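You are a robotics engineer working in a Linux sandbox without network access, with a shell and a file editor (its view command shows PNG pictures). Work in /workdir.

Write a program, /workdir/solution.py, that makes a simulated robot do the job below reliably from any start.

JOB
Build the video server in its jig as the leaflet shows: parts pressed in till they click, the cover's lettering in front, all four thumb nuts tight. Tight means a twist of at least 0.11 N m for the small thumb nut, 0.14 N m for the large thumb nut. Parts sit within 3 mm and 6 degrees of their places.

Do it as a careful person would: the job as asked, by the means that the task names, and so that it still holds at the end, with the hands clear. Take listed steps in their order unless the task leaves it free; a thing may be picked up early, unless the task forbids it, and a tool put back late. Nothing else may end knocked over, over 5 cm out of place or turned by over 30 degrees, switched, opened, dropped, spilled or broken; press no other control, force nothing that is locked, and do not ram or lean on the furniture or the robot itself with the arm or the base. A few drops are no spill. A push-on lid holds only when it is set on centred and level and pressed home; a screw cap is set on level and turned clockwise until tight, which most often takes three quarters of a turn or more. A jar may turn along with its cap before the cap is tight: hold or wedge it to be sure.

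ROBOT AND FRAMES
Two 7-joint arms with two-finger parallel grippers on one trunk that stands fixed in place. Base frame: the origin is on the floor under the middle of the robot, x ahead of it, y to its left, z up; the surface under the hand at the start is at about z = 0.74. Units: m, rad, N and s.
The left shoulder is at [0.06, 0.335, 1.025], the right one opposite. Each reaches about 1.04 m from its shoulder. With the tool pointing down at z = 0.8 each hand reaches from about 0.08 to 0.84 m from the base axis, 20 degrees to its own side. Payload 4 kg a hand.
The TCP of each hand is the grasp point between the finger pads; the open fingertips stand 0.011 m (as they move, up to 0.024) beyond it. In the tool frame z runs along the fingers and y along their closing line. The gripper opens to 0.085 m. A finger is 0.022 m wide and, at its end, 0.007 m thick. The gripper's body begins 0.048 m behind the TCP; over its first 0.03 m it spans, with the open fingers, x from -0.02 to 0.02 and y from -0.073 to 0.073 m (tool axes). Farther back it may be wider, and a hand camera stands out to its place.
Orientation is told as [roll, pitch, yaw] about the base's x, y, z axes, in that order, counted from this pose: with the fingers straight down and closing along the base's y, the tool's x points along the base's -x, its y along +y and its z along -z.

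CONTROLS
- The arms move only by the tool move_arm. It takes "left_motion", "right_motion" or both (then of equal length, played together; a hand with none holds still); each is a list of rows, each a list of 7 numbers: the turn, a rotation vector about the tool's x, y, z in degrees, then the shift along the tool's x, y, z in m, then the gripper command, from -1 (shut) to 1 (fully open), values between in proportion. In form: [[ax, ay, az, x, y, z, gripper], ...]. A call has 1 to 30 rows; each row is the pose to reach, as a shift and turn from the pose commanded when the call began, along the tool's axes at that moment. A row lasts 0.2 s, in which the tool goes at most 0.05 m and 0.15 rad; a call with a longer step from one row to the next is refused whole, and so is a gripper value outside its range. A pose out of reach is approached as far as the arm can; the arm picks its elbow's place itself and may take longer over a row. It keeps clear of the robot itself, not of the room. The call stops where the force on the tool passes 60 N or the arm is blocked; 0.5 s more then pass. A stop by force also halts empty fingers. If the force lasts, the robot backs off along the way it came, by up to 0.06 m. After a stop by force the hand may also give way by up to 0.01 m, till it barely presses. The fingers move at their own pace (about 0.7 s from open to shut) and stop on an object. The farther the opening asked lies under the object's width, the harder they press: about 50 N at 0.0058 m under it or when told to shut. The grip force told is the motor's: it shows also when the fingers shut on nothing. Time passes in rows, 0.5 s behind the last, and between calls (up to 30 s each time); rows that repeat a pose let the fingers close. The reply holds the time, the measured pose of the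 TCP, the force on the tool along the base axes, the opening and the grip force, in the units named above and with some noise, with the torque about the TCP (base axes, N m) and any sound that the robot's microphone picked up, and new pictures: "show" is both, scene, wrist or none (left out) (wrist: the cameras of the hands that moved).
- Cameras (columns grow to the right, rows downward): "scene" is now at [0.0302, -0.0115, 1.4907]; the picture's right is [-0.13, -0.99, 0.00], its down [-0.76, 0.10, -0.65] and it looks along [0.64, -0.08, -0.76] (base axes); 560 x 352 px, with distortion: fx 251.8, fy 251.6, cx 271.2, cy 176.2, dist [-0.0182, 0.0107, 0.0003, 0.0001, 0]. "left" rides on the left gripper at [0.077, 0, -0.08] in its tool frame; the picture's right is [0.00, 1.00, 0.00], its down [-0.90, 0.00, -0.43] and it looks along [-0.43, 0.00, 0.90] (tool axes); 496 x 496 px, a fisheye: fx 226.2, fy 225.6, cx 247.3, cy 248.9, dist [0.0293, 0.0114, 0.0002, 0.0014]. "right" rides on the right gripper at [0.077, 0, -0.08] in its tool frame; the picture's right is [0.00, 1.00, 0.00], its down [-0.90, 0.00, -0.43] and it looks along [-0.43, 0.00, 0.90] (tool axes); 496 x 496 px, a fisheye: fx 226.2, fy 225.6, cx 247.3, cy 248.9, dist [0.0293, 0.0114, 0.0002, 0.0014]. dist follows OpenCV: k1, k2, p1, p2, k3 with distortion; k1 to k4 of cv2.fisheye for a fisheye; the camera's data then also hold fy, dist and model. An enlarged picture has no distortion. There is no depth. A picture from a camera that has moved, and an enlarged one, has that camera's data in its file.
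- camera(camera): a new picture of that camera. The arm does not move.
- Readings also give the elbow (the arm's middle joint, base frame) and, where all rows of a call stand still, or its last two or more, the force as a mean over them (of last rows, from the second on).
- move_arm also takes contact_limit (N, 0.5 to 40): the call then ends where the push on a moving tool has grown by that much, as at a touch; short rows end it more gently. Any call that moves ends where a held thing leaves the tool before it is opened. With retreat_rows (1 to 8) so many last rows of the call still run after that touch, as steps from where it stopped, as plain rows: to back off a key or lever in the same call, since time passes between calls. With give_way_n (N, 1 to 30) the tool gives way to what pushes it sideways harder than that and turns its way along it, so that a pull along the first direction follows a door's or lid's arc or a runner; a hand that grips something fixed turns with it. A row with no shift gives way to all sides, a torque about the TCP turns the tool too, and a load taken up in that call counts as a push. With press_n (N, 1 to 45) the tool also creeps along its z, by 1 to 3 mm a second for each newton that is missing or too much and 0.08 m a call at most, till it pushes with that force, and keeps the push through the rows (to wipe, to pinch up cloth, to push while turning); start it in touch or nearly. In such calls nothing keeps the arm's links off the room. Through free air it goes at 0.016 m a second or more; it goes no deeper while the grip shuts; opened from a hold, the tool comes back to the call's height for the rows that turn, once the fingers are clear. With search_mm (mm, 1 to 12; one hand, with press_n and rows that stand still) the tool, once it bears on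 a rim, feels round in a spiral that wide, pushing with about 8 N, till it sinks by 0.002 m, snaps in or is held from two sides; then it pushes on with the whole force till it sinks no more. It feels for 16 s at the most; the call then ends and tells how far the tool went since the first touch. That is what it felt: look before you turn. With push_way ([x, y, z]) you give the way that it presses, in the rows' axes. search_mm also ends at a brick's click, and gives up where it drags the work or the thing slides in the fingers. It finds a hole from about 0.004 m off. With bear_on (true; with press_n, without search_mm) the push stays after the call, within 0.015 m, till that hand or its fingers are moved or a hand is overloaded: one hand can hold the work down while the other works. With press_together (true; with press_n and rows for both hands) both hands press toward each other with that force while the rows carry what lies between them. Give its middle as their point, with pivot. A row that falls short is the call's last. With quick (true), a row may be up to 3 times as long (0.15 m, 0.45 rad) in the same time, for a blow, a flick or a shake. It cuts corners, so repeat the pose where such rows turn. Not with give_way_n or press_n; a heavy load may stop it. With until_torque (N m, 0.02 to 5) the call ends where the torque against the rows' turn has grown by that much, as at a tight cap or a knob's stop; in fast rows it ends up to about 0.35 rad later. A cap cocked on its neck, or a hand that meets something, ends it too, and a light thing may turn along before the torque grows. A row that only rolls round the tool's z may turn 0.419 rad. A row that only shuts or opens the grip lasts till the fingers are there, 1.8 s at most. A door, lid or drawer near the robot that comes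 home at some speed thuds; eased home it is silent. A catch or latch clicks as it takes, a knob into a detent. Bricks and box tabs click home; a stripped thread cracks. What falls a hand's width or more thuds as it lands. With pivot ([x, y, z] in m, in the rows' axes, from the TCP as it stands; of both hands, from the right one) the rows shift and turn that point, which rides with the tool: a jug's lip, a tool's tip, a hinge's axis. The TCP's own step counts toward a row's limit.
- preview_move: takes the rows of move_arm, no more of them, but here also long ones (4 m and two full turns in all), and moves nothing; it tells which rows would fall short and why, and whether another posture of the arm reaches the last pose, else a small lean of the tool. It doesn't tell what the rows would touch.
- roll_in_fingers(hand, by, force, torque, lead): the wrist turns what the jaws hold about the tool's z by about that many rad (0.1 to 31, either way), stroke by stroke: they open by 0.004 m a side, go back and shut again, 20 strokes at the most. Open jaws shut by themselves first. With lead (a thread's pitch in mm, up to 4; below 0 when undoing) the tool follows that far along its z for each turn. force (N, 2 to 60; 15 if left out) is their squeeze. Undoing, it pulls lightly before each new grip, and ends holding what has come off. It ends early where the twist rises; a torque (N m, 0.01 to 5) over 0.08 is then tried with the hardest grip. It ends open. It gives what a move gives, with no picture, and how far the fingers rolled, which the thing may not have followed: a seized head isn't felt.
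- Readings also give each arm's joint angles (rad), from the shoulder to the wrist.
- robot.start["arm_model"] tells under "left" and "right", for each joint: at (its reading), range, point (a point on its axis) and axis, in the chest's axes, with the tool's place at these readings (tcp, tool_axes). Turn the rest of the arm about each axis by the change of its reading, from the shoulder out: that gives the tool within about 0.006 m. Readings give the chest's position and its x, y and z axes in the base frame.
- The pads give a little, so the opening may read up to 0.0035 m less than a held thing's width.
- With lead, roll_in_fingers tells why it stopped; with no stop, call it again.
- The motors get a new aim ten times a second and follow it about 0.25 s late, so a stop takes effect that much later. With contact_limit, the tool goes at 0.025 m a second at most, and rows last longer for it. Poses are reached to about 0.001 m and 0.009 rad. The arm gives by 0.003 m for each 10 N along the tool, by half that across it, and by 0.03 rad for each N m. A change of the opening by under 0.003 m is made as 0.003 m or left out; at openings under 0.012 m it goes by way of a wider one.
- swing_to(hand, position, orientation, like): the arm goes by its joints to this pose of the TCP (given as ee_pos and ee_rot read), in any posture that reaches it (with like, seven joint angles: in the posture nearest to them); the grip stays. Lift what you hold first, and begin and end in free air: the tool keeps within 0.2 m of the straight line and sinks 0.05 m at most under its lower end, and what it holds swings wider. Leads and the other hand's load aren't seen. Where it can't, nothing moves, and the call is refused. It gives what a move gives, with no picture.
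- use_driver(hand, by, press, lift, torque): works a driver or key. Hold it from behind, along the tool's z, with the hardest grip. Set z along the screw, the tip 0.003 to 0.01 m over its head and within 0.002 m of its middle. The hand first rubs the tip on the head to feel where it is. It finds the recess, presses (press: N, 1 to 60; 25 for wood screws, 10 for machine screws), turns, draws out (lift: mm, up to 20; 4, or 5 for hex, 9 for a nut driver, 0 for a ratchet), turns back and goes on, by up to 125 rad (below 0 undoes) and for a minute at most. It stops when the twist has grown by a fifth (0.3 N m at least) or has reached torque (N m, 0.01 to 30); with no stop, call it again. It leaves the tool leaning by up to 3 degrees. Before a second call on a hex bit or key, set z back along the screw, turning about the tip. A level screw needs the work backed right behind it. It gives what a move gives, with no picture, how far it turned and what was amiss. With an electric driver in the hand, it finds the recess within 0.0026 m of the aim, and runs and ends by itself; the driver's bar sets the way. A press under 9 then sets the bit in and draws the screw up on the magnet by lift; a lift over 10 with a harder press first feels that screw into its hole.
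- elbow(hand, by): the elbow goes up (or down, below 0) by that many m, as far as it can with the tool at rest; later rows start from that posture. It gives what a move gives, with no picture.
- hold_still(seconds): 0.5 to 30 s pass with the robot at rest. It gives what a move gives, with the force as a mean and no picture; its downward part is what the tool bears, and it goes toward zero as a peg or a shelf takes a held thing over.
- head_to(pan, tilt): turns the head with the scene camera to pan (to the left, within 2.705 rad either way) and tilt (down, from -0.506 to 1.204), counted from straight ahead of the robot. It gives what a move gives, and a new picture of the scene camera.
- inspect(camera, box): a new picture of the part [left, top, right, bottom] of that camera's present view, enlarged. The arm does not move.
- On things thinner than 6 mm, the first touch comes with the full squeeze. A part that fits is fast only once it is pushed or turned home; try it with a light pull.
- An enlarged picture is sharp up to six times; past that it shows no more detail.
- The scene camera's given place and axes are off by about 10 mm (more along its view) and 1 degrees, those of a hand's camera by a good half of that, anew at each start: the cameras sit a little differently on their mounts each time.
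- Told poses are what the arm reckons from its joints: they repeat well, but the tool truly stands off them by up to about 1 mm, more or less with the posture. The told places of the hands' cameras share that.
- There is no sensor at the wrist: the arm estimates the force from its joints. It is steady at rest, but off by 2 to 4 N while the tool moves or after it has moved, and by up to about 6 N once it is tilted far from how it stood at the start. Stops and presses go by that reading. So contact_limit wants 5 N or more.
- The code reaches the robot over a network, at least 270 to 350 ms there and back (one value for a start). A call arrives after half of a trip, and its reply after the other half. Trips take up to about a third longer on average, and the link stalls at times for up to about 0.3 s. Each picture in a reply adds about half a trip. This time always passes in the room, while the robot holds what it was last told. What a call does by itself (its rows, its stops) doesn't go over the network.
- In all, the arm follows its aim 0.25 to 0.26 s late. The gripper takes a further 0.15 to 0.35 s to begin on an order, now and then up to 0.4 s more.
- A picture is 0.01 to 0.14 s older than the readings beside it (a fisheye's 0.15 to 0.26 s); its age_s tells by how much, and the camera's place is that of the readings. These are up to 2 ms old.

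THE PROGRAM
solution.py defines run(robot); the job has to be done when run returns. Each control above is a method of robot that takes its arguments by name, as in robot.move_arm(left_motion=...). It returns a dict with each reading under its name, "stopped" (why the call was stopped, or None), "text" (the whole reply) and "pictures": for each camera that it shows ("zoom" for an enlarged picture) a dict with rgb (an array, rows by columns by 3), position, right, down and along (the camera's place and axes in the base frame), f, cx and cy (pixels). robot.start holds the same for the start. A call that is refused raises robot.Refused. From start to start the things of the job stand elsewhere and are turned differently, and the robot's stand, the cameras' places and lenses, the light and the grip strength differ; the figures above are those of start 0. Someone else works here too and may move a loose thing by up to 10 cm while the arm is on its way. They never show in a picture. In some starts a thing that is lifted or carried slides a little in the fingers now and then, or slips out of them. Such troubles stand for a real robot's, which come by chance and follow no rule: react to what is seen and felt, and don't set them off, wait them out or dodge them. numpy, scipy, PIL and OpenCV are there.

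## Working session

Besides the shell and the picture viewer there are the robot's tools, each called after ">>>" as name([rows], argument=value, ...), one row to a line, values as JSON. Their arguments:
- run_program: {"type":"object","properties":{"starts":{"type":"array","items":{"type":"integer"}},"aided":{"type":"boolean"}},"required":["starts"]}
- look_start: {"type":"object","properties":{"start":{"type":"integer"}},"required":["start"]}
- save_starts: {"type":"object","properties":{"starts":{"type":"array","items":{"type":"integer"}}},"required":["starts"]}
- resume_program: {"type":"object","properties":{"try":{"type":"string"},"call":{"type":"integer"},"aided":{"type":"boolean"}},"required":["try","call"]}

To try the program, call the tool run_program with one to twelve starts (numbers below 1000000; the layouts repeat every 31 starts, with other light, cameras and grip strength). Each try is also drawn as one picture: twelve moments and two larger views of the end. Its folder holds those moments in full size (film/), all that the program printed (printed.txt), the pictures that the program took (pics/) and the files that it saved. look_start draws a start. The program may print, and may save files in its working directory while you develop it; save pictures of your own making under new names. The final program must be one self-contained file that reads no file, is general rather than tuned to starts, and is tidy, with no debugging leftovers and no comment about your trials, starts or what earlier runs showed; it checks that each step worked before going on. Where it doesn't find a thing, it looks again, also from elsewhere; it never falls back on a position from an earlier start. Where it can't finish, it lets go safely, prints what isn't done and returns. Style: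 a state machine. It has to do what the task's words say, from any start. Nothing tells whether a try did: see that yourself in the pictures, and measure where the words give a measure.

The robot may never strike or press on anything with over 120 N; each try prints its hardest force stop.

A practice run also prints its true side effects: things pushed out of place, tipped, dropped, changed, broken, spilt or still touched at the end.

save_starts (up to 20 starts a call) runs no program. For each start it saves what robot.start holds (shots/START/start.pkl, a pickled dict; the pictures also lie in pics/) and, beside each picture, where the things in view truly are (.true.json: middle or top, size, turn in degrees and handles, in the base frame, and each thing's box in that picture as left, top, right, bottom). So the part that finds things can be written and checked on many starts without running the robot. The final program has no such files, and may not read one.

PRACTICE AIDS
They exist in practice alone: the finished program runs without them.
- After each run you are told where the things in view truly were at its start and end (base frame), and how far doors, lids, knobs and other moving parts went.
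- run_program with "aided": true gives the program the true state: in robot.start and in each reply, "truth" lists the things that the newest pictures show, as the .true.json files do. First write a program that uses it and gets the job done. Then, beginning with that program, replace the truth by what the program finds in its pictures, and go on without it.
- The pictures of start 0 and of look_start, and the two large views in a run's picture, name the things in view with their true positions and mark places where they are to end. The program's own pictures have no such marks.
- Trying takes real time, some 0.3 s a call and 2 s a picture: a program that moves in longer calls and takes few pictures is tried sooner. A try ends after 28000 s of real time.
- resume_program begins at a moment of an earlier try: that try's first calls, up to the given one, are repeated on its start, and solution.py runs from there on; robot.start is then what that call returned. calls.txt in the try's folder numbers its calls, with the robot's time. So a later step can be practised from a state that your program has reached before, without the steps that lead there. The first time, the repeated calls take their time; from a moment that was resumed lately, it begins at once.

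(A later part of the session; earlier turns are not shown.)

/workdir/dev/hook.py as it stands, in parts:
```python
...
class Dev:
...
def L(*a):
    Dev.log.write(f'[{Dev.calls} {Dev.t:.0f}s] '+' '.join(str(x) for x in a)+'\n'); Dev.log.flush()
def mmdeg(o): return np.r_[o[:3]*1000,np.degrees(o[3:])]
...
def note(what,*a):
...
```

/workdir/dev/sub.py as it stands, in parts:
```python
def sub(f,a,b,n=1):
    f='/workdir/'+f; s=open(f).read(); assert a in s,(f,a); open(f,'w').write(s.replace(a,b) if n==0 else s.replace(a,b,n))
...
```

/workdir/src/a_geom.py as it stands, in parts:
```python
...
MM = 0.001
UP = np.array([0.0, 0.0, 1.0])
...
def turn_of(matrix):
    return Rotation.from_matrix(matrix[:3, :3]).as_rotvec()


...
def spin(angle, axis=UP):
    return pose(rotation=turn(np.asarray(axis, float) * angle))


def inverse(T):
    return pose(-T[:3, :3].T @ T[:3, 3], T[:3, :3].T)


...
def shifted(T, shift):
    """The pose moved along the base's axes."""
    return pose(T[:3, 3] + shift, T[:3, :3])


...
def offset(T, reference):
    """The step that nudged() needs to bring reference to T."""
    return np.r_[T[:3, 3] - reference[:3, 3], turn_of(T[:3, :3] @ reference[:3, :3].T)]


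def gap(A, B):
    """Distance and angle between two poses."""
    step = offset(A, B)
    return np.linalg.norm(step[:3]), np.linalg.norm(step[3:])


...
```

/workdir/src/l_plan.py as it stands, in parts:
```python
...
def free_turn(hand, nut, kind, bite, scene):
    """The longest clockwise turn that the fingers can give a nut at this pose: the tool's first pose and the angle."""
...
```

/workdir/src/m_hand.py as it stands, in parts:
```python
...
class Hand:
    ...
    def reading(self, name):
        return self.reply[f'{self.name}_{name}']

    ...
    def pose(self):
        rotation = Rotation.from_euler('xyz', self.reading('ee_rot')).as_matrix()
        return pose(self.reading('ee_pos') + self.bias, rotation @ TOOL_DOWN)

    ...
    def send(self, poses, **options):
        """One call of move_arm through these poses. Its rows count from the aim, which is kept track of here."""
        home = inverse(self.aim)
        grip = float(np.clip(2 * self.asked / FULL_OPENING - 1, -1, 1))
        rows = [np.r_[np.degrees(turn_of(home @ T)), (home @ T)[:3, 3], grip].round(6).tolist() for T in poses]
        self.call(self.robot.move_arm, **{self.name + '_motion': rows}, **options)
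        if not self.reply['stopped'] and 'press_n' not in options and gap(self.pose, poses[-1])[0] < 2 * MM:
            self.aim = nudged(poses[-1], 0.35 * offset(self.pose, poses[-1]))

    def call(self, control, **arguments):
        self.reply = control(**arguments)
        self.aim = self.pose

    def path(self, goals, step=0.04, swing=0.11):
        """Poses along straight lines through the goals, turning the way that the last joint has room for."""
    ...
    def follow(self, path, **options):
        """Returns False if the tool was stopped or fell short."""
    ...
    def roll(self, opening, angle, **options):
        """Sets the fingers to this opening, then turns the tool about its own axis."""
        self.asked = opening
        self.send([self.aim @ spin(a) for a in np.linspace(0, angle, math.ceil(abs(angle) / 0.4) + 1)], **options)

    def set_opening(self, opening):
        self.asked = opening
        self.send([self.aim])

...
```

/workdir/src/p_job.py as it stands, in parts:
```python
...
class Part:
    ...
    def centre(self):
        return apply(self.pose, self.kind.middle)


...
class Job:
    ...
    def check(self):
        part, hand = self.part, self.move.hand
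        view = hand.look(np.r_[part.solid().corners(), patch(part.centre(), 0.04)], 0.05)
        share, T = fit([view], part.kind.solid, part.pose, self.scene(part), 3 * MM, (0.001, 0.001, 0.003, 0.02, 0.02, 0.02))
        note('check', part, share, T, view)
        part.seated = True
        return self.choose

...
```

```bash
cd /workdir; cat src/k_kin.py src/n_setup.py dev/hook.py dev/build.py dev/lg dev/sub.py dev/lib.py
```

```text
# ---------------------------------------------------------------- reach

class Kinematics:
    """An arm as shoulder, elbow and wrist: enough to tell what it reaches. Takes one pose or a stack of them."""

    SWIVELS = np.radians([20, 35, 50, 65])[:, None]

    def __init__(self, start, name):
        model = start['arm_model'][name]
        chest = pose(start['chest position'], np.array(start['chest axes']).T)
        points = apply(chest, model['point'])
        axes = np.array(model['axis']) @ chest[:3, :3].T
        tool = chest @ pose(model['tcp'], np.array(model['tool_axes']).T)
        self.side = 1.0 if name == 'left' else -1.0
        self.shoulder = points[1]
        self.upper = np.linalg.norm(points[3] - points[1])
        self.fore = np.linalg.norm(points[5] - points[3])
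        self.hand = np.linalg.norm(tool[:3, 3] - points[5])
        self.bend_limit = model['range'][5][1]
        self.roll_limit = model['range'][6][1]
        self.roll_sense = np.sign(axes[6] @ tool[:3, 2])
        self.roll_zero = 0.0
        self.roll_zero = model['at'][6] - self._wrist(tool, unit(points[5] - points[3])[None])[1][0]

    def _wrist(self, T, forearms):
        x, y, z = np.moveaxis(forearms @ T[..., :3, :3], -1, 0)
        return np.arctan2(np.hypot(x, y), z), wrap(self.roll_zero - self.roll_sense * np.arctan2(-x, y))

    def joints(self, T):
        """Spare reach, and the last two joints for a few places of the elbow."""
        span = (T[..., :3, 3] - self.hand * T[..., :3, 2] - self.shoulder)[..., None, :]
        length = np.linalg.norm(span, axis=-1, keepdims=True)
        spare = self.upper + self.fore - length[..., 0, 0]
        length = np.minimum(length, self.upper + self.fore - 1e-4)
        along = unit(span)
        upward = unit(UP - along * along[..., 2:])
        outward = self.side * np.cross(upward, along)
        ahead = (self.upper ** 2 - self.fore ** 2 + length ** 2) / (2 * length)
        radius = np.sqrt(np.maximum(self.upper ** 2 - ahead ** 2, 0.0))
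        elbows = ahead * along + radius * (np.cos(self.SWIVELS) * upward + np.sin(self.SWIVELS) * outward)
        return (spare, *self._wrist(T, unit(length * along - elbows)))

    def margin(self, T):
        """Above 0 where the pose is in reach, 1 where it is reached with ease."""
        spare, bend, roll = self.joints(T)
        wrist = np.minimum.reduce([(self.bend_limit - 0.08 - bend) / 0.3, (bend - 0.3) / 0.3,
                                   (self.roll_limit - 0.12 - np.abs(roll)) / 0.4])
        return np.minimum.reduce([(spare - 0.008) / 0.03, (0.47 - spare) / 0.05, np.sort(wrist)[..., -2],
                                  np.ones_like(spare)])

    def roll(self, T):
        return self.joints(T)[2][1]

    def within_reach(self, T):
        """The pose, leaning away from the shoulder as far as the arm needs to get there."""
        axis = unit(np.cross(T[:3, 3] - self.shoulder, UP))
        for _ in range(40):
            if self.joints(T)[0] > 0.01:
                break
            T = nudged(T, np.r_[0, 0, 0, 0.015 * axis])
        return T


# ---------------------------------------------------------------- finding the kit and tuning the cameras

TABLE_LEVEL = 0.74


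def find_kit(picture):
    """Roughly where the chassis stands, from the blue mat in a picture of the scene camera; or None."""
    view, cell = View(picture, camera_pose(picture)), 4 * MM
    mat_size = 2 * MAT.half[0]
    xs, ys = np.arange(0.15, 1.2, cell), np.arange(-0.9, 0.9, cell)
    ground = np.stack(np.meshgrid(xs, ys, [TABLE_LEVEL + mat_size[2]]), -1)[:, :, 0]
    pixels = view.project(ground)
    tones, seen = tone(sample(view.smooth(0.5), pixels)), view.holds(pixels)
    tones -= np.median(tones[seen], 0)
    blue = seen & (np.abs(tones - [-0.1, -0.42, -0.01]) < [0.6, 0.2, 0.06]).all(-1)
    blue = cv2.morphologyEx(np.uint8(blue), cv2.MORPH_OPEN, np.ones((3, 3), np.uint8))
    _, labels = cv2.connectedComponents(cv2.dilate(blue, np.ones((9, 9), np.uint8)))
    if not blue.any():
        return None
    points = ground[(labels == np.bincount(labels[blue > 0]).argmax()) & (blue > 0)]
    centre, size, angle = cv2.minAreaRect(np.float32(points[:, :2]))
    if np.abs(np.sort(size) - mat_size[:2]).max() > 0.05:
        return None
    yaw = wrap(2 * math.radians(angle + 90 * (size[0] > size[1]))) / 2
    return pose([*centre, ground[0, 0, 2]]) @ spin(yaw) @ pose(-MAT.centre[0] * [1, 1, 0])


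def tuning_poses(hand, kit):
    """Six poses from which the hand's camera sees the chassis, turned and leaning differently."""
    side, outward = hand.kinematics.side, unit((kit[:3, 3] - hand.kinematics.shoulder) * [1, 1, 0])
    for yaw, lean in ((1.57, 0.4), (0, 0.4), (0, 0), (1.57, 0), (3.14, 0), (-1.57, 0)):
        rotation = tool_rotation(math.atan2(outward[1], outward[0]) + side * (yaw + 0.3), np.cross(outward, UP) * lean)
        yield pose(kit[:3, 3] - rotation @ (hand.mount[:3, 3] + (0.25 + 0.1 * lean) * SIGHT), rotation)


def tune(views, told_mount, kit, level=None):
    """Where the camera truly sits on its hand, where the chassis stands, and the share of its edges met."""
    mount = told_mount
    for span in (0.04, 0.008, 0.003):
        sights, shares = [], []
        for view in views:
            view.pose = view.told = view.tool @ mount
            ground = (MAT + TABLE).at(kit)
            T = snap([Evidence(view, ground + view.hand)], CHASSIS.solid, kit, span, 1.6 * span,
                     3 * MM if span > 0.01 else 2 * MM)[1]
            share, T = fit([view], CHASSIS.solid, T, ground, min(0.008, 0.6 * span),
                           (0.005, 0.005, 0.03, 0.02, 0.02, 0.03))
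            sights.append((view.tool, inverse(view.told) @ T))
            shares.append(share)

        def misfits(x, start=kit):
            camera, T = told_mount @ nudged(np.eye(4), x[:6]), nudged(start, x[6:])
            rows = [offset(inverse(tool @ camera) @ T, seen) / [3e-4, 3e-4, 6e-4, 0.003, 0.003, 0.002]
                    for tool, seen in sights]
            touched = 0.0 if level is None else (T[2, 3] - level) / 1e-4
            return np.concatenate(rows + [x[:6] / [0.008, 0.008, 0.008, 0.012, 0.012, 0.012], T[2, :2] / 0.002,
                                          [touched]])

        x = least_squares(misfits, np.zeros(12), loss='soft_l1', f_scale=2, x_scale=1e-3).x
        mount, kit = told_mount @ nudged(np.eye(4), x[:6]), nudged(kit, x[6:])
    return mount, kit, float(np.median(shares))


# ======== development harness
import pickle, traceback, base64, zlib, time as _time
np.set_printoptions(precision=2, suppress=True, linewidth=250)
class Dev:
    job=None; log=None; calls=0; truth={}; views=[]; states={}; t=0
KINDS={k.name:k for k in PLAINEST_FIRST}
def L(*a):
    Dev.log.write(f'[{Dev.calls} {Dev.t:.0f}s] '+' '.join(str(x) for x in a)+'\n'); Dev.log.flush()
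def mmdeg(o): return np.r_[o[:3]*1000,np.degrees(o[3:])]
def terr(part,T):
    c=apply(T,part.kind.middle); ts=[t for t in Dev.truth.get(part.kind.name,[])]
    if not ts: return ''
    t=min(ts,key=lambda t:np.linalg.norm(c-t['centre']))
    return f"err {(c-t['centre'])*1000} tilt {np.degrees(np.arccos(np.clip(T[2,2],-1,1))):.0f}/{t['tilt']}"
def note(what,*a):
    J=Dev.job
    if what=='recognise':
        part,found=a; L('#',what,part.kind.name,' '.join(f'{m:.2f}/{s:.2f}' for m,s,_ in found[:3]),terr(part,found[0][2]) if found else '')
    elif what=='plan':
        part,m=a
        L('# plan',part.kind.name,*((m.hand.name,'tool',m.tool[:3,3]*1000,'z',m.tool[:3,2],'y',m.tool[:3,1],'w',round(m.width*1000,1),'tilts',[round(float(np.degrees(np.arccos(-(T@m.tool)[2,2].clip(-1,1))))) for T in (part.pose,m.target.pose)]) if m else ('NONE',)))
    elif what in('pregrasp','check'):
        part,share,T,v=a; L('#',what,part.kind.name,round(share,2),mmdeg(offset(T,part.pose)),terr(part,T))
    elif what=='align':
        part,share,before,met,kit,v=a; L('# align',part.kind.name,round(share,2),mmdeg(offset(J.in_hand,before)),'server',round(met,2),mmdeg(offset(kit,J.kit)))
    elif what in('down','searched','pressed','rolled'):
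        L('#',what,a[0].kind.name,mmdeg(a[2]),'F',J.move.hand.force)
    else:
        L('#',what,*[x.kind.name if isinstance(x,Part) else (np.r_[x[:3,3]*1000,np.degrees(turn_of(x))] if isinstance(x,np.ndarray) and x.shape==(4,4) else round(x,4) if isinstance(x,float) else x) for x in a])
class Spy:
    def __init__(self,robot): self._r=robot; self.start=robot.start; self.Refused=robot.Refused
    def __getattr__(self,name):
        f=getattr(self._r,name)
        def call(**k):
            r=f(**k); Dev.calls+=1; Dev.t=r.get('time_s',Dev.t)
            if r.get('truth'):
                by={}
                for t in r['truth']: by.setdefault(t['name'],[]).append(t)
                Dev.truth.update(by)
            opts={a:(np.round(b,2).tolist() if isinstance(b,list) else b) for a,b in k.items() if not a.endswith('_motion') and a not in('box','camera')}
            extra={a:b for a,b in r.items() if a not in self.start and a not in('pictures','truth') and not any(w in a for w in ('mean force','joints allow','times; it','taken','stopped in row'))}
            if r.get('stopped') or extra or name=='roll_in_fingers': L('   ',name,opts,(r.get('stopped') or '').replace('the force on the tool changed by as much as was asked','CONTACT').split('; the commanded')[0],extra or '')
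            return r
        return call
_look=Hand.look
def look(self,points,border=0.1):
    v=_look(self,points,border); J=Dev.job
    Dev.views.append(dict(call=Dev.calls,state=Dev.state,hand=self.name,jpg=cv2.imencode('.png',v.rgb)[1],f=v.f,cx=v.centre[0],cy=v.centre[1],tool=v.tool,told=v.told,opening=self.opening,cast=self.cast,snap=snapshot(J),truth=dict(Dev.truth)))
    return v
Hand.look=look
_follow=Hand.follow
def follow(self,path,**k):
    ok=_follow(self,path,**k)
    if not ok and not self.reply['stopped']: L('    short',self.name,mmdeg(offset(self.pose,path[-1])),self.reading('joint angles'),'margin',round(float(self.kinematics.margin(np.array(path)).min()),2))
    return ok
Hand.follow=follow
def snapshot(J):
    m=J.move
    return dict(job={k:v for k,v in J.__dict__.items() if k not in('robot','hands','parts','grasps','part','move')},part=J.parts.index(J.part) if J.part else None,
        parts=[{k:v for k,v in p.__dict__.items() if k in('pose','seated','tries')} for p in J.parts],
        hands=[{k:v for k,v in h.__dict__.items() if k in('bias','cast','told_mount','mount','asked')} for h in J.hands],loaded=[h.load is not None for h in J.hands],
        move=m and dict({k:v for k,v in m.__dict__.items() if k not in('hand','target')},hand=J.hands.index(m.hand),target=dict(m.target.__dict__)))
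def restore(J,s):
    J.__dict__.update(s['job']); J.part=None if s['part'] is None else J.parts[s['part']]
    for p,d in zip(J.parts,s['parts']): p.__dict__.update(d)
    for h,d,l in zip(J.hands,s['hands'],s['loaded']): h.__dict__.update(d); h.load=J.part.kind.solid.at(J.in_hand) if l else None
    if s['move']:
        J.move=Move.__new__(Move); J.move.__dict__.update(s['move']); J.move.hand=J.hands[s['move']['hand']]; J.move.target=Target(None,0); J.move.target.__dict__.update(s['move']['target'])
def run(robot):
    Dev.log=open('log.txt','w'); spy=Spy(robot); t0=_time.process_time(); first=robot.start
    if RESUME:
        R=pickle.loads(zlib.decompress(base64.b64decode(RESUME))); spy.start=R['start']; Dev.calls=R['call']
    else: R=None
    for t in first.get('truth',[]): Dev.truth.setdefault(t['name'],[]).append(t)
    base={k:v for k,v in spy.start.items() if k not in('pictures','truth')}
    base['pictures']={k:dict(v,rgb=np.zeros((v['rgb'].shape[0],1),np.uint8)) for k,v in spy.start['pictures'].items()}
    J=Dev.job=Job(spy); state=J.set_up
    if R:
        restore(J,R['snap']); state=getattr(J,R['state']); r=robot.hold_still(seconds=0.5); Dev.calls+=1
        for h in J.hands: h.reply=r; h.aim=h.pose
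    try:
        while state:
            Dev.state=state.__name__; Dev.states[Dev.calls,Dev.state]=pickle.loads(pickle.dumps(snapshot(J)))
            if STOP and STOP(J,Dev.state): break
            L('==',Dev.state,J.part.kind.name if J.part else '')
            try: state=state()
            except Trouble as t:
                L('!! TROUBLE',t); J.trouble=str(t); state=J.recover(t)
    except Exception:
        L(traceback.format_exc()); print(traceback.format_exc()[-600:])
    print('seated',sum(p.seated for p in J.parts),'calls',Dev.calls,'pics',len(Dev.views),'cpu',round(_time.process_time()-t0))
    pickle.dump(dict(views=Dev.views,states=Dev.states,start=base),open('dev.pkl','wb'))
"""build.py [--stop expr] [--resume run call state] [--extra file]"""
import sys,glob,pickle,base64,zlib
a=sys.argv[1:]; src=''.join(open(f).read() for f in sorted(glob.glob('/workdir/src/*.py')))
tail='\nRESUME=None\nSTOP=None\n'
if '--stop' in a: tail+='STOP=lambda J,s: '+a[a.index('--stop')+1]+'\n'
if '--resume' in a:
    i=a.index('--resume'); D=pickle.load(open(f'/workdir/runs/{a[i+1]}/dev.pkl','rb')); call=int(a[i+2])
    key=[k for k in D['states'] if k[0]==call and k[1]==a[i+3]][0]
    tail+='RESUME=%r\n'%base64.b64encode(zlib.compress(pickle.dumps(dict(start=D['start'],call=call,state=key[1],snap=D['states'][key]))))
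if '--extra' in a: tail+=open(a[a.index('--extra')+1]).read()
open('/workdir/solution.py','w').write(src+open('/workdir/dev/hook.py').read()+tail)
#!/bin/bash
# lg run from-regex [count]
sed -n "/$2/,\$p" /workdir/runs/$1/log.txt | grep '^\[' | grep -v '== \(choose\|plan\|align\|check\|insert\|grip\)' | cut -c1-${W:-260} | head -${3:-40}
def sub(f,a,b,n=1):
    f='/workdir/'+f; s=open(f).read(); assert a in s,(f,a); open(f,'w').write(s.replace(a,b) if n==0 else s.replace(a,b,n))
def between(f,a,b,new):
    """replace from the start of a up to (not including) b; b=None: to the end"""
    f='/workdir/'+f; s=open(f).read(); i=s.index(a); j=len(s) if b is None else s.index(b,i+1); open(f,'w').write(s[:i]+new+s[j:])
import pickle,glob,sys,os,time
_ns=globals()
for _f in sorted(glob.glob('/workdir/src/*.py')): exec(compile(open(_f).read(),_f,'exec'),_ns)
np.set_printoptions(precision=4,suppress=True,linewidth=200)
def load(path):
    out=[]
    for o in pickle.load(open(path,'rb')):
        v=View(o,o['tool']@o['mount'],o['tool'],gripper(o['opening']).at(o['tool'])); v.o=o; v.name=o['name']; v.side=o['hand']; v.opening=o['opening']; v.mount=o['mount']; out.append(v)
    return out
def tile(ims,cols,path,size=None):
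    ims=[cv2.resize(i,(size,size*i.shape[0]//i.shape[1]),interpolation=cv2.INTER_AREA if size<i.shape[1] else cv2.INTER_CUBIC) if size else i for i in ims]
    h=max(i.shape[0] for i in ims); w=max(i.shape[1] for i in ims); rows=(len(ims)+cols-1)//cols
    M=np.zeros((rows*h,cols*w,3),np.uint8)
    for k,i in enumerate(ims): M[k//cols*h:k//cols*h+i.shape[0],k%cols*w:k%cols*w+i.shape[1]]=i
    cv2.imwrite(path,M[...,::-1])
def ortho(v,T,ax,off,x0,x1,y0,y1,res=0.00033,grid=0.01,gam=0.7):
    xs=np.arange(x0,x1,res); ys=np.arange(y0,y1,res); X,Y=np.meshgrid(xs,ys)
    P=np.zeros(X.shape+(3,)); P[...,ax[0]]=X; P[...,ax[1]]=Y; P[...,3-ax[0]-ax[1]]=off
    uv=v.project(apply(T,P)).astype(np.float32)
    im=cv2.remap(v.rgb,uv[...,0],uv[...,1],cv2.INTER_CUBIC)
    im=(255*(im/255.)**gam).astype(np.uint8)
    for x in np.arange(np.ceil(x0/grid)*grid,x1-res,grid):
        u=int(round((x-x0)/res)); im[::6,u]=(255,0,0); cv2.putText(im,f'{x*1000:.0f}',(u+2,12),0,0.35,(255,0,0),1)
    for y in np.arange(np.ceil(y0/grid)*grid,y1-res,grid):
        u=int(round((y-y0)/res)); im[u,::6]=(255,0,0); cv2.putText(im,f'{y*1000:.0f}',(2,u-2),0,0.35,(255,0,0),1)
    return im
def overlay(v,items,others=None,k=1.5,gam=0.7,spacing=5):
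    im=cv2.resize((255*(v.rgb/255.)**gam).astype(np.uint8),None,fx=k,fy=k,interpolation=cv2.INTER_CUBIC)
    for j,(s,T) in enumerate(items):
        oth=[b.at(U) for i,(b,U) in enumerate(items) if i!=j]+([others] if others is not None else [])
        o=Outline(v,s,T,join(oth) if oth else None,spacing)
        for p in o.pixels:
            q=np.round(((p+0.5)*k-0.5)*16).astype(int); cv2.circle(im,(int(q[0]),int(q[1])),12,(255,0,0) if j%2==0 else (255,0,255),-1,cv2.LINE_AA,4)
    return im
def geofit(views,build,par,T0,free,cal=None,reach=0.003,others=None,sig=1.0,pose_spread=(.01,.01,.01,.05,.05,.1),jit=0.0003,calfree=False,verbose=True):
    """fit geometry parameters (dict, mm), the pose and per-view jitter"""
    par=dict(par); n=len(views); names=list(free)
    D=np.eye(4) if cal is None else cal
    sp=np.r_[pose_spread,[0.01]*6 if calfree else [1e-7]*6,[jit]*(3*n)]
    def mk(i): 
        v=views[i]
        return lambda x:(shifted(v.tool@v.mount@nudged(D,x[6:12]),x[12+3*i:15+3*i]),nudged(T0,x[:6]))
    pl=[mk(i) for i in range(n)]
    x,sc=adjust([(v,build(**par),others,p) for v,p in zip(views,pl)],sp,reach)
    p0=dict(par)
    seen=lambda p,x:(lambda c,T:inverse(c)@T)(*p(x))
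    for width in [1.2,0.8,0.8,0.6,0.5,0.4,0.4] if names else []:
        S=build(**par); dS=[build(**{**par,k:par[k]+0.01}) for k in names]
        O=[]
        for v,p in zip(views,pl):
            v.pose,T=p(x); scale=v.f/np.linalg.norm(T[:3,3]-v.pose[:3,3])
            o=Outline(v,S,T,others,4); o.search(seen(p,x),max(4,1.3*width*MM*scale)); 
            loc=np.einsum('ni,nij->nj',o.points-S.centre[o.owners],S.axes[o.owners])/S.half[o.owners]
            o.dp=np.stack([(d.centre[o.owners]+np.einsum('nij,nj->ni',d.axes[o.owners],loc*d.half[o.owners])-o.points)/0.01 for d in dS],2)
            O.append((o,p,max(0.9,0.5*width*MM*scale)))
        for it in range(4):
            g=np.array([par[k]-p0[k] for k in names])
            A=np.diag(1/np.r_[sp,[sig]*len(names)]**2); b=-A@np.r_[x,g]
            for o,p,spread in O:
                now=seen(p,x); ap,tr,_=o.misfit(now,spread)
                ch=np.stack([offset(seen(p,x+st),now) for st in np.eye(len(x))*1e-6],1)/1e-6
                sl=o.slopes(now); J=np.c_[sl@ch,np.einsum('ni,nik->nk',sl[:,:3]@now[:3,:3],o.dp)]
                A+=J.T@(J*tr[:,None]); b+=J.T@(tr*ap)
            d=np.linalg.solve(A,b); x=x+d[:len(x)]
            for k,e in zip(names,d[len(x):]): par[k]+=e
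            for o,p,_ in O: o.points=o.points+o.dp@d[len(x):]
        sc=np.concatenate([o.misfit(seen(p,x),1.3*s)[2] for o,p,s in O]).mean()
    for v,p in zip(views,pl): v.pose=p(x)[0]
    T=nudged(T0,x[:6])
    if verbose:
        print('score',round(sc,3),'pos',T[:3,3],'rot',np.degrees(turn_of(T)),'jit',np.round(np.abs(x[12:]).max()*1000,2))
        print({k:round(float(par[k]),2) for k in names})
    return par,T,nudged(D,x[6:12]),x
def load10(s):
    cal=pickle.load(open('/workdir/dev/cal10.pkl','rb')); V=load(f'/workdir/runs/010_start{s}/survey.pkl')
    for v in V: v.pose=v.told=v.tool@cal[s,v.side][0]
    C=cal[s,'right'][1]
    for h in ('left','right'):
        cast=np.median([colour_cast(v,paints_seen(v,(FIXTURES+CHASSIS.solid).at(C)+v.hand),'mat') for v in V if v.side==h and v.name=='cal'],0)
        for v in V:
            if v.side==h: v.cast=cast
    return V,C
def note(*a): pass
def loadrun(name):
    D=pickle.load(open(f'/workdir/runs/{name}/dev.pkl','rb')); V=[]
    for o in D['views']:
        v=View(dict(o,rgb=cv2.imdecode(o['jpg'],1)),o['told'],o['tool'],gripper(o['opening']).at(o['tool']),o['cast']); v.o=o; v.call=o['call']; v.state=o['state']; V.append(v)
    return V,D
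def jobat(D,snap):
    class R: start=D['start']
    J=Job(R); ns={}; src=open('/workdir/dev/hook.py').read(); exec(src[src.index('def restore'):src.index('def run(robot)')],_ns); restore(J,snap); return J
```

```bash
cd /workdir; ls runs | tail -12; ls runs/014_start19 runs/014_start19/film; dev/lg 014_start19 'locate main' 60
```

```text
010_start4
010_start5
010_start8
011_start19
011_start2
011_start5
012_start2
013_start2
013_start5
014_start19
014_start2
015_start19
runs/014_start19:
calls.txt
dev.pkl
film
film.png
log.txt
pics
printed.txt
solution.py

runs/014_start19/film:
00_0s.png
01_6s.png
02_21s.png
03_40s.png
04_60s.png
05_75s.png
06_100s.png
07_113s.png
08_167s.png
09_187s.png
10_212s.png
11_234s.png
[51 118s] == locate main board
[55 157s] # recognise main board 1.12/0.77 1.07/0.77 0.44/0.34 err [-0.05 -0.14 -0.99] tilt 0/0
[55 157s] # plan main board right tool [-15.2    0.    27.83] z [ 0.26  0.   -0.97] y [0. 1. 0.] w 46.0 tilts [15, 15]
[57 167s] # pregrasp main board 0.77 [ 0.49  0.4   0.18  0.01  0.01 -0.05] err [ 0.44  0.26 -0.81] tilt 0/0
[59 172s] # gripped main board 0.0459 0.046
[62 177s] # align main board 0.7 [-0.12  0.38 -0.05 -0.1   0.09  0.25] server 0.68 [ 0.36  0.24  0.13 -0.06 -0.07  0.03]
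[65 184s] # down main board [ 0.32  0.1  -0.69 -0.01 -0.03  0.09] F [-0.4 -0.9  4.3]
[66 185s] # pressed main board [ 0.32 -0.1  -0.69 -0.01 -0.09  0.09] F [-0.22 -0.12  3.85]
[67 187s] # pressed main board [ 0.12 -0.2  -0.79 -0.01 -0.03  0.09] F [ 0.6   0.18 -0.3 ]
[69 189s] # check main board 0.73 [ 0.09 -0.11 -0.76  0.05  0.19 -0.09] err [ 0.15  0.29 -0.46] tilt 0/0
[69 189s] == locate small thumb nut
[74 201s] # recognise small thumb nut 1.14/0.87 0.73/0.60 0.51/0.31 err [0.12 0.38 0.75] tilt 0/0
[74 201s] # plan small thumb nut right tool [ 0.   -0.   28.08] z [-0.  0. -1.] y [-0.87 -0.5   0.  ] w 15.0 tilts [0, 0]
[77 212s] # pregrasp small thumb nut 0.88 [-0.24 -0.41  0.01 -0.05 -0.03  0.  ] err [-0.13 -0.03  0.75] tilt 0/0
[79 217s] # gripped small thumb nut 0.0147 0.015
[82 222s] # align small thumb nut 0.8 [ 0.35  0.68  0.05 -0.02  0.21  0.  ] server 0.69 [-0.28 -0.59 -0.1  -0.02  0.04 -0.25]
[85 228s] # down small thumb nut [ 0.25 -0.38  0.58  0.18 -0.02 -0.01] F [-1.8 -0.9  5.9]
[85 228s] == screw small thumb nut
[86 230s] # stroke [612.14 -76.51 791.9   94.08 153.45   0.  ] 2.8
[87 234s] Traceback (most recent call last):
```

View /workdir/start0/pics/000_scene.png

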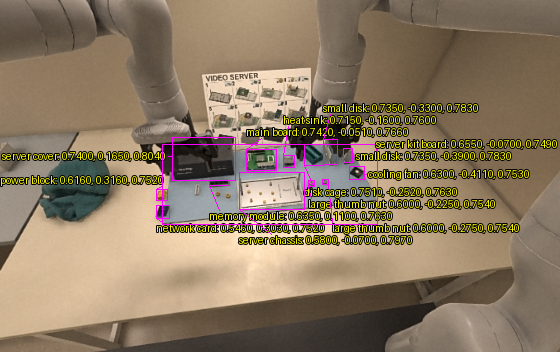

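```bash
cd /workdir; cat runs/015_start19/log.txt | cut -c1-330 | head -40; tail -25 runs/015_start19/calls.txt | cut -c1-200; cat runs/015_start19/printed.txt | tail -5
```

```text
[86 0s] == screw small thumb nut
[87 231s] # stroke [612.14 -76.61 791.9   94.08 153.45   0.  ] 2.8
[89 237s]     move_arm {'until_torque': 0.08} stopped in row 3 (right hand): the torque grew by the amount asked 
[89 237s] # turned 0 [-0.24  0.31 -1.5 ] [-0.28, -0.22, -0.06] [1.  0.8 0.3] 0.0147
[91 246s]     roll_in_fingers {'hand': 'right', 'by': 1.2, 'lead': 0.8, 'torque': 0.165}  {'fingers rolled': 1.204, 'strokes': 2}
[91 246s] # rolled small thumb nut [ -0.84   0.41  -1.8   -0.16   0.21 -68.98] F [ 0.3  -0.66 -0.04]
[93 255s]     roll_in_fingers {'hand': 'right', 'by': 1.2, 'lead': 0.8, 'torque': 0.3}  {'fingers rolled': 1.204, 'strokes': 2}
[93 255s] # rolled small thumb nut [ -0.54   0.21  -1.7   -0.29   0.16 -68.98] F [ 0.2  -0.13 -0.08]
[95 265s]     roll_in_fingers {'hand': 'right', 'by': 1.2, 'lead': 0.8, 'torque': 0.5}  {'fingers rolled': 1.204, 'strokes': 2}
[95 265s] # rolled small thumb nut [ -0.44   0.41  -1.9   -0.15   0.26 -68.47] F [0.33 0.07 0.32]
[97 275s]     roll_in_fingers {'hand': 'right', 'by': 1.2, 'lead': 0.8, 'torque': 1.0}  {'fingers rolled': 1.204, 'strokes': 2}
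[97 275s] # rolled small thumb nut [ -0.94   0.31  -1.9   -0.14  -0.17 -69.16] F [-0.21  0.5   1.28]
[99 278s] == check small thumb nut
[100 278s] # check small thumb nut 0.82 [ 0.25  0.21  1.56  0.09 -0.04 -0.  ] err [ 0.39 -0.41 -1.96] tilt 0/0
[100 278s] == choose small thumb nut
[100 278s] == locate small thumb nut
[105 290s] # recognise small thumb nut 1.17/0.85 0.75/0.54 0.58/0.29 err [-0.01  0.59 -0.38] tilt 0/0
[105 290s] == plan small thumb nut
[105 290s] # plan small thumb nut left tool [-0.    0.   30.08] z [ 0.  0. -1.] y [0. 1. 0.] w 15.0 tilts [0, 0]
[105 290s] == grip small thumb nut
[107 296s] # pregrasp small thumb nut 0.79 [ 0.26  0.21  0.03  0.    0.03 -0.  ] err [ 0.26  0.8  -0.35] tilt 0/0
[109 300s] # gripped small thumb nut 0.0147 0.015
[110 302s] == align small thumb nut
[112 305s] # align small thumb nut 0.83 [-0.09 -0.07 -0.07 -0.   -0.23  0.  ] server 0.61 [-1.36  1.19 -0.14 -0.04  0.01 -0.06]
[112 305s] == insert small thumb nut
[115 311s] # down small thumb nut [ 0.63 -0.09 -0.78 -0.08 -0.25  0.21] F [0.9 1.2 5.6]
[115 311s] == screw small thumb nut
[116 312s] Traceback (most recent call last):
  File "solution.py", line 1631, in run
    try: state=state()
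               ~~~~~^^
  File "solution.py", line 1503, in screw
    start, angle = max((free_turn(hand, part.pose, part.kind, bite * MM, scene) for bite in (6, 5, 3.4)),
                   ~~~^^^^^^^^^^^^^^^^^^^^^^^^^^^^^^^^^^^^^^^^^^^^^^^^^^^^^^^^^^^^^^^^^^^^^^^^^^^^^^^^^^^
                       key=lambda turn: turn[1])
                       ^^^^^^^^^^^^^^^^^^^^^^^^^
  File "solution.py", line 1503, in <genexpr>
    start, angle = max((free_turn(hand, part.pose, part.kind, bite * MM, scene) for bite in (6, 5, 3.4)),
                        ~~~~~~~~~^^^^^^^^^^^^^^^^^^^^^^^^^^^^^^^^^^^^^^^^^^^^^^
  File "solution.py", line 973, in free_turn
92 247.8 s move_arm
93 255.2 s roll_in_fingers
94 257.3 s move_arm
95 265.0 s roll_in_fingers
96 267.2 s move_arm
97 275.0 s roll_in_fingers
98 277.1 s move_arm
99 278.5 s move_arm
100 278.8 s inspect
101 282.8 s move_arm
102 285.7 s move_arm
103 286.0 s inspect
104 290.1 s move_arm
105 290.4 s inspect
106 295.6 s move_arm
107 295.9 s inspect
108 297.9 s move_arm
109 300.1 s move_arm
110 301.6 s move_arm
111 305.4 s move_arm
112 305.7 s inspect
113 307.1 s move_arm
114 308.8 s move_arm
115 311.1 s move_arm
116 312.5 s move_arm
    return tools[longest[1] - longest[0] + 1 + spare], (longest[0] - 1 - 2 * spare) * step
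           ~~~~~^^^^^^^^^^^^^^^^^^^^^^^^^^^^^^^^^^^^^
IndexError: index 191 is out of bounds for axis 0 with size 189

seated 2 calls 116 pics 5 cpu 2
```

```bash
cd /workdir; grep -rh "the commanded" runs/01[1-3]*/ --include=*.txt | cut -c1-400 | sort | uniq -c | sort -rn | head -3
cat > dev/p.py <<'E'
exec(open('/workdir/dev/sub.py').read())
sub('src/m_hand.py',"gap(self.pose, poses[-1])[0] < 2 * MM:","gap(self.pose, poses[-1])[0] < 0.9 * MM:")
E
python3 dev/p.py
cat > dev/x1.py <<'E'
def screw(self):
    part, move, hand = self.part, self.move, self.move.hand
    nut = hand.pose @ self.in_hand
    part.pose = pose(np.r_[nut[:2, 3], (self.kit @ part.seat)[2, 3]])
    scene, wide, tight = self.scene(part), move.width + 6 * MM, move.width - 7 * MM
    hand.set_opening(wide); hand.aim=hand.pose
    hand.load = None
    start, angle = free_turn(hand, part.pose, part.kind, 5 * MM, scene)
    note('stroke', start, angle)
    hand.follow(hand.path([shifted(hand.aim, 12 * MM * UP), shifted(start, 12 * MM * UP), start], swing=0.14))
    def st(tag):
        nut=min(Dev.truth[part.kind.name],key=lambda t:np.linalg.norm(t['centre']-part.centre()))
        L(tag, mmdeg(offset(hand.pose,start))[[0,1,2,5]], 'T',hand.reading('ft_torque')[2],'F',hand.force,'w',hand.opening,hand.reading('grasp_force'),nut['centre'][2],nut.get('turn'))
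    for stroke in range(round(70 / angle)):
        hand.roll(tight, angle, until_torque=0.16)
        st(f'stroke {stroke}')
        stopped = hand.reply['stopped']
        if stopped: L(hand.reply['text'])
        hand.roll(wide, -turn_of(inverse(start) @ hand.aim)[2])
        if stopped: break
    hand.set_opening(tight)
    for k in range(24):
        hand.send([hand.aim@spin(0.06)]*3); st(f'step {k}')
    L(hand.reply['text'])
    hand.roll(wide, -turn_of(inverse(start) @ hand.aim)[2])
    hand.call(self.robot.roll_in_fingers, hand=hand.name, by=1.0, lead=0.8, torque=0.17); st('rolled'); L(hand.reply['text'])
    hand.move(shifted(hand.aim, 25 * MM * UP), step=0.01)
    self.check()
    return None
Job.screw=screw
E
python3 dev/build.py --resume 014_start19 85 screw --extra dev/x1.py
```

```text
      1 [85 226s]     move_arm {'press_n': 12, 'search_mm': 4, 'push_way': [0.07, -0.0, 1.0]} stopped in row 3 (left hand): it sank and bears again, or is held from two sides {'the left tool went since the first touch': [0.0023, 0.0024, -0.0066], 'stopped in row 3 (left hand)': 'it sank and bears again, or is held from two sides; the commanded pose is now the measured one'}
      1 [84 220s]     move_arm {'contact_limit': 8} stopped in row 8 (left hand): CONTACT {'stopped in row 8 (left hand)': "the force on the tool changed by as much as was asked; the commanded pose now lies on the row's line, as far along as the tool got"}
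      1 [84 219s]     move_arm {'contact_limit': 8} stopped in row 5 (left hand): CONTACT {'stopped in row 5 (left hand)': "the force on the tool changed by as much as was asked; the commanded pose now lies on the row's line, as far along as the tool got"}
```

>>> resume_program(try="014_start19", call=85, aided=true)

```text
start 19: the program ran to its end; ended at 284 s after 34 calls; force stops 0; side effects: none; picture: runs/016_start19/film.png
truly, at the start (base frame, m): main board middle [0.73, -0.04, 0.766], turned -90.0 degrees; server cover middle [0.74, 0.165, 0.804], turned -90.0 degrees; small thumb nut middle [0.58, 0.08, 0.753], turned -90.0 degrees; small thumb nut middle [0.58, 0.13, 0.753], turned -90.0 degrees; heat sink middle [0.78, -0.139, 0.76], turned -103.0 degrees; memory module middle [0.635, 0.11, 0.763], turned -90.0 degrees; network card middle [0.587, 0.285, 0.753], turned 76.0 degrees; power block middle [0.627, 0.25, 0.761], turned -90.0 degrees; cooling fan middle [0.568, -0.351, 0.753], turned -31.0 degrees; disk cage middle [0.73, -0.25, 0.763], turned -90.0 degrees; small disk middle [0.735, -0.33, 0.783], turned -90.0 degrees; small disk middle [0.735, -0.39, 0.783], turned -90.0 degrees; large thumb nut middle [0.617, -0.226, 0.754], turned -152.0 degrees; large thumb nut middle [0.6, -0.275, 0.754], turned -90.0 degrees; server chassis middle [0.58, -0.07, 0.797], turned -90.0 degrees; server kit board middle [0.655, -0.07, 0.749], turned -90.0 degrees
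truly, at the end (base frame, m): main board middle [0.579, -0.036, 0.766], turned -90.0 degrees; server cover middle [0.74, 0.165, 0.804], turned -90.0 degrees; small thumb nut middle [0.612, -0.076, 0.77], turned -160.0 degrees; small thumb nut middle [0.58, 0.13, 0.753], turned -90.0 degrees; heat sink middle [0.78, -0.139, 0.76], turned -103.0 degrees; memory module middle [0.635, 0.11, 0.763], turned -90.0 degrees; network card middle [0.587, 0.285, 0.753], turned 76.0 degrees; power block middle [0.627, 0.25, 0.761], turned -90.0 degrees; cooling fan middle [0.568, -0.351, 0.753], turned -31.0 degrees; disk cage middle [0.73, -0.25, 0.763], turned -90.0 degrees; small disk middle [0.735, -0.33, 0.783], turned -90.0 degrees; small disk middle [0.735, -0.39, 0.783], turned -90.0 degrees; large thumb nut middle [0.617, -0.226, 0.754], turned -152.0 degrees; large thumb nut middle [0.6, -0.275, 0.754], turned -90.0 degrees; server chassis middle [0.58, -0.07, 0.797], turned -90.0 degrees; server kit board middle [0.655, -0.07, 0.749], turned -90.0 degrees
seated 2 calls 119 pics 1 cpu 0
```

```bash
cd /workdir; cat runs/016_start19/log.txt | cut -c1-260 | head -90
```

```text
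[86 0s] == screw small thumb nut
[87 231s] # stroke [612.14 -76.61 790.3  172.18  52.47   0.  ] 1.05
[89 235s]     move_arm {'until_torque': 0.16} stopped in row 3 (right hand): the torque grew by the amount asked 
[89 235s] stroke 0 [ -0.74   0.41  -3.2  -10.83] T -0.04 F [-0.1 -0.3  0.7] w 0.0147 27.4 0.77 None
[89 235s] time_s: 234.6
left_ee_pos: [0.3601, 0.3596, 1.0299]
left_ee_rot: [-0.002, -0.003, 1.201]
left_wrist_force: [1.1, 1.3, 1.3]
left_ft_torque: [-0.28, 0.12, 0.02]
left_width: 0.0852
left_grasp_force: 0.1
left_joint angles: [-0.265, 0.016, -0.166, 1.899, 0.005, 1.223, 2.039]
left_elbow: [0.0642, 0.337, 1.4459]
right_ee_pos: [0.6114, -0.0762, 0.7871]
right_ee_rot: [0.0, -0.007, -2.739]
right_wrist_force: [-0.1, -0.3, 0.7]
right_ft_torque: [-0.28, -0.03, -0.04]
right_width: 0.0147
right_grasp_force: 27.4
right_joint angles: [0.419, 0.962, -0.023, 1.18, 0.023, 1.009, -0.04]
right_elbow: [0.3772, -0.195, 1.2661]
right joints allow a turn about the tool's z of: [3.491, -3.665]
chest position: [-0.0001, -0.0002, 1.0248]
chest axes: [[1.0, 0.0, 0.0], [0.0, 1.0, 0.0], [0.0, 0.0, 1.0]]
head pan, tilt: [-0.045, 0.635]
stopped in row 3 (right hand): the torque grew by the amount asked; the commanded pose is now the measured one
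[92 239s] step 0 [-0.64  0.61 -2.8  -3.27] T 0.02 F [-0.97 -0.72  0.98] w 0.0156 31.7 0.77 None
[93 240s] step 1 [-0.64  0.61 -2.8  -6.99] T 0.11 F [0.25 0.19 0.95] w 0.0156 32.4 0.77 None
[94 242s] step 2 [ -0.64   0.71  -2.8  -10.6 ] T -0.03 F [0.02 0.52 0.23] w 0.0156 32.0 0.77 None
[95 243s] step 3 [ -0.64   0.71  -2.8  -13.69] T -0.01 F [-1.    0.48  1.64] w 0.0156 32.5 0.77 None
[96 245s] step 4 [ -0.64   0.71  -2.8  -17.42] T -0.02 F [-0.56  1.1   0.12] w 0.0156 32.2 0.77 None
[97 246s] step 5 [ -0.64   0.71  -2.8  -20.68] T 0.12 F [-0.36 -0.16  0.79] w 0.0156 32.1 0.77 None
[98 248s] step 6 [ -0.64   0.71  -2.8  -24.29] T 0.05 F [-0.33  0.56  1.19] w 0.0156 31.7 0.77 None
[99 249s] step 7 [ -0.64   0.81  -2.8  -27.5 ] T -0.14 F [-0.46  0.1   1.23] w 0.0156 32.1 0.77 None
[100 251s] step 8 [ -0.64   0.81  -2.9  -30.88] T 0.14 F [-0.01  0.6   0.07] w 0.0156 32.0 0.77 None
[101 252s] step 9 [ -0.64   0.81  -2.9  -34.39] T -0.06 F [0.24 0.71 0.49] w 0.0156 31.7 0.77 None
[102 254s] step 10 [ -0.64   0.81  -2.9  -37.88] T -0.08 F [-1.    0.59  0.71] w 0.0156 31.7 0.77 None
[103 255s] step 11 [ -0.64   0.81  -2.9  -41.21] T 0.22 F [ 0.24 -0.69 -0.13] w 0.0156 32.0 0.77 None
[104 256s] step 12 [ -0.64   0.91  -2.9  -44.7 ] T -0.07 F [ 0.69  0.28 -0.13] w 0.0156 32.3 0.77 None
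[105 258s] step 13 [ -0.64   0.91  -2.9  -48.08] T 0.2 F [-0.24 -0.62  0.19] w 0.0156 31.6 0.77 None
[106 259s] step 14 [ -0.64   1.01  -3.   -51.69] T 0.0 F [ 0.94 -0.16  0.79] w 0.0156 32.1 0.77 None
[107 261s] step 15 [ -0.64   1.01  -3.   -55.24] T 0.03 F [-0.18 -0.66  0.96] w 0.0156 32.0 0.77 None
[108 262s] step 16 [ -0.64   1.01  -3.   -58.39] T -0.06 F [0.97 2.79 0.64] w 0.0156 31.5 0.77 None
[109 264s] step 17 [ -0.54   0.91  -3.   -62.12] T -0.11 F [ 0.38  1.22 -0.05] w 0.0156 31.6 0.77 None
[110 265s] step 18 [ -0.54   1.01  -3.1  -65.38] T 0.07 F [0.65 0.38 0.81] w 0.0156 32.1 0.77 None
[111 266s] step 19 [ -0.54   1.01  -3.1  -68.88] T -0.04 F [0.32 0.91 1.07] w 0.0156 31.6 0.77 None
[112 268s] step 20 [ -0.54   1.01  -3.1  -72.2 ] T -0.17 F [0.33 2.86 1.2 ] w 0.0156 31.9 0.77 None
[113 269s] step 21 [ -0.54   0.91  -3.2  -75.7 ] T -0.04 F [0.17 1.21 1.51] w 0.0156 32.1 0.77 None
[114 271s] step 22 [ -0.54   0.91  -3.2  -78.91] T -0.09 F [ 0.34 -0.04  0.23] w 0.0156 31.6 0.77 None
[115 272s] step 23 [ -0.44   0.91  -3.2  -82.52] T -0.04 F [ 0.46 -0.03  1.1 ] w 0.0156 31.8 0.77 None
[115 272s] time_s: 272.3
left_ee_pos: [0.3601, 0.3597, 1.0299]
left_ee_rot: [-0.002, -0.003, 1.201]
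left_wrist_force: [1.0, 1.4, 1.4]
left_mean force: [1.05, 1.42, 1.32]
left_ft_torque: [-0.3, 0.11, 0.03]
left_width: 0.0852
left_grasp_force: 0.1
left_joint angles: [-0.265, 0.016, -0.166, 1.899, 0.005, 1.223, 2.039]
left_elbow: [0.0642, 0.337, 1.4459]
right_ee_pos: [0.6117, -0.0757, 0.7871]
right_ee_rot: [0.002, -0.004, 2.293]
right_wrist_force: [0.8, -0.1, 1.1]
right_mean force: [0.46, -0.03, 1.1]
right_ft_torque: [-0.19, 0.02, -0.04]
right_width: 0.0156
right_grasp_force: 31.8
right_joint angles: [0.56, 0.963, 0.274, 1.194, -0.267, 1.019, -1.107]
right_elbow: [0.357, -0.1511, 1.2629]
right joints allow a turn about the tool's z of: [2.269, -4.887]
chest position: [-0.0001, -0.0002, 1.0248]
chest axes: [[1.0, 0.0, 0.0], [0.0, 1.0, 0.0], [0.0, 0.0, 1.0]]
head pan, tilt: [-0.045, 0.635]
[117 282s]     roll_in_fingers {'hand': 'right', 'by': 1.0, 'lead': 0.8, 'torque': 0.17}  {'fingers rolled': 0.995, 'strokes': 1}
[117 282s] rolled [ -0.44   0.61  -3.3  -57.42] T -0.11 F [ 0.19 -0.39  0.35] w 0.0228 0.1 0.77 None
[117 282s] time_s: 281.6
left_ee_pos: [0.3601, 0.3597, 1.03]
left_ee_rot: [-0.002, -0.003, 1.201]
left_wrist_force: [0.9, 1.3, 1.0]
left_mean force: [0.97, 1.24, 0.95]
left_ft_torque: [-0.18, -0.03, 0.06]
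left_width: 0.0852
left_grasp_force: 0.0
left_joint angles: [-0.265, 0.016, -0.166, 1.899, 0.005, 1.223, 2.039]
left_elbow: [0.0642, 0.337, 1.4459]
right_ee_pos: [0.6117, -0.076, 0.787]
right_ee_rot: [0.004, -0.005, 2.731]
right_wrist_force: [0.1, -0.5, 0.3]
right_mean force: [0.19, -0.39, 0.35]
right_ft_torque: [-0.16, -0.05, -0.11]
```

```bash
cd /workdir; cat >> dev/hook.py <<'E'
_send=Hand.send
def send(self,poses,**k):
    _send(self,poses,**k); o=mmdeg(offset(self.pose,poses[-1]))
    if TRACE or (np.linalg.norm(o[:3])>1.2 and not self.reply['stopped'] and 'press_n' not in k): L('    off',self.name,len(poses),o,'F',self.force,'w',self.opening,self.reading('grasp_force'))
Hand.send=send
TRACE=False
E
cat > dev/x1.py <<'E'
TRACE=True
def screw(self):
    part, move, hand = self.part, self.move, self.move.hand
    nut = hand.pose @ self.in_hand
    part.pose = pose(np.r_[nut[:2, 3], (self.kit @ part.seat)[2, 3]])
    scene, wide, tight = self.scene(part), move.width + 6 * MM, move.width - 7 * MM
    L('before',hand.pose[:3,3]*1000,hand.force)
    hand.set_opening(wide); hand.aim=hand.pose
    hand.set_opening(wide); hand.aim=hand.pose
    hand.load = None
    start, angle = free_turn(hand, part.pose, part.kind, 3.4 * MM, scene)
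    note('stroke', start, angle)
    hand.move(shifted(hand.aim, 12 * MM * UP))
    hand.follow(hand.path([shifted(start, 12 * MM * UP), start], swing=0.14))
    hand.move(start)
    def st(tag):
        nut=min(Dev.truth[part.kind.name],key=lambda t:np.linalg.norm(t['centre']-part.centre()))
        L(tag, mmdeg(offset(hand.pose,start))[[0,1,2,5]], 'T',hand.reading('ft_torque')[2],'F',hand.force,'w',hand.opening,hand.reading('grasp_force'),nut)
    st('begin')
    for k in range(5):
        hand.call(self.robot.roll_in_fingers, hand=hand.name, by=31, lead=0.8, torque=0.17); self.robot.camera(camera=hand.name); st('rolled')
        L([l for l in hand.reply['text'].split('\n') if not l.startswith(('left','right','chest','head','time'))])
        if hand.reply['stopped'] or hand.reply['strokes']<5: break
    for t in (0.17,0.3,0.5,1.0):
        hand.move(pose(hand.aim[:3,3],start[:3,:3]))
        hand.call(self.robot.roll_in_fingers, hand=hand.name, by=2.0, lead=0.8, torque=t); self.robot.camera(camera=hand.name); st('rolled')
        L([l for l in hand.reply['text'].split('\n') if not l.startswith(('left','right','chest','head','time'))])
    hand.move(shifted(hand.aim, 25 * MM * UP), step=0.01)
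    self.check()
    return None
Job.screw=screw
E
python3 dev/build.py --resume 014_start19 85 screw --extra dev/x1.py
```

```text
(no output)
```

>>> resume_program(try="014_start19", call=85, aided=true)

```text
start 19: the program ran to its end; ended at 474 s after 26 calls; force stops 0; side effects: none; picture: runs/017_start19/film.png
truly, at the start (base frame, m): main board middle [0.73, -0.04, 0.766], turned -90.0 degrees; server cover middle [0.74, 0.165, 0.804], turned -90.0 degrees; small thumb nut middle [0.58, 0.08, 0.753], turned -90.0 degrees; small thumb nut middle [0.58, 0.13, 0.753], turned -90.0 degrees; heat sink middle [0.78, -0.139, 0.76], turned -103.0 degrees; memory module middle [0.635, 0.11, 0.763], turned -90.0 degrees; network card middle [0.587, 0.285, 0.753], turned 76.0 degrees; power block middle [0.627, 0.25, 0.761], turned -90.0 degrees; cooling fan middle [0.568, -0.351, 0.753], turned -31.0 degrees; disk cage middle [0.73, -0.25, 0.763], turned -90.0 degrees; small disk middle [0.735, -0.33, 0.783], turned -90.0 degrees; small disk middle [0.735, -0.39, 0.783], turned -90.0 degrees; large thumb nut middle [0.617, -0.226, 0.754], turned -152.0 degrees; large thumb nut middle [0.6, -0.275, 0.754], turned -90.0 degrees; server chassis middle [0.58, -0.07, 0.797], turned -90.0 degrees; server kit board middle [0.655, -0.07, 0.749], turned -90.0 degrees
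truly, at the end (base frame, m): main board middle [0.579, -0.036, 0.766], turned -90.0 degrees; server cover middle [0.74, 0.165, 0.804], turned -90.0 degrees; small thumb nut middle [0.611, -0.077, 0.765], turned -45.0 degrees; small thumb nut middle [0.58, 0.13, 0.753], turned -90.0 degrees; heat sink middle [0.78, -0.139, 0.76], turned -103.0 degrees; memory module middle [0.635, 0.11, 0.763], turned -90.0 degrees; network card middle [0.587, 0.285, 0.753], turned 76.0 degrees; power block middle [0.627, 0.25, 0.761], turned -90.0 degrees; cooling fan middle [0.568, -0.351, 0.753], turned -31.0 degrees; disk cage middle [0.73, -0.25, 0.763], turned -90.0 degrees; small disk middle [0.735, -0.33, 0.783], turned -90.0 degrees; small disk middle [0.735, -0.39, 0.783], turned -90.0 degrees; large thumb nut middle [0.617, -0.226, 0.754], turned -152.0 degrees; large thumb nut middle [0.6, -0.275, 0.754], turned -90.0 degrees; server chassis middle [0.579, -0.071, 0.797], turned -90.0 degrees; server kit board middle [0.655, -0.07, 0.749], turned -90.0 degrees
seated 2 calls 111 pics 1 cpu 1
```

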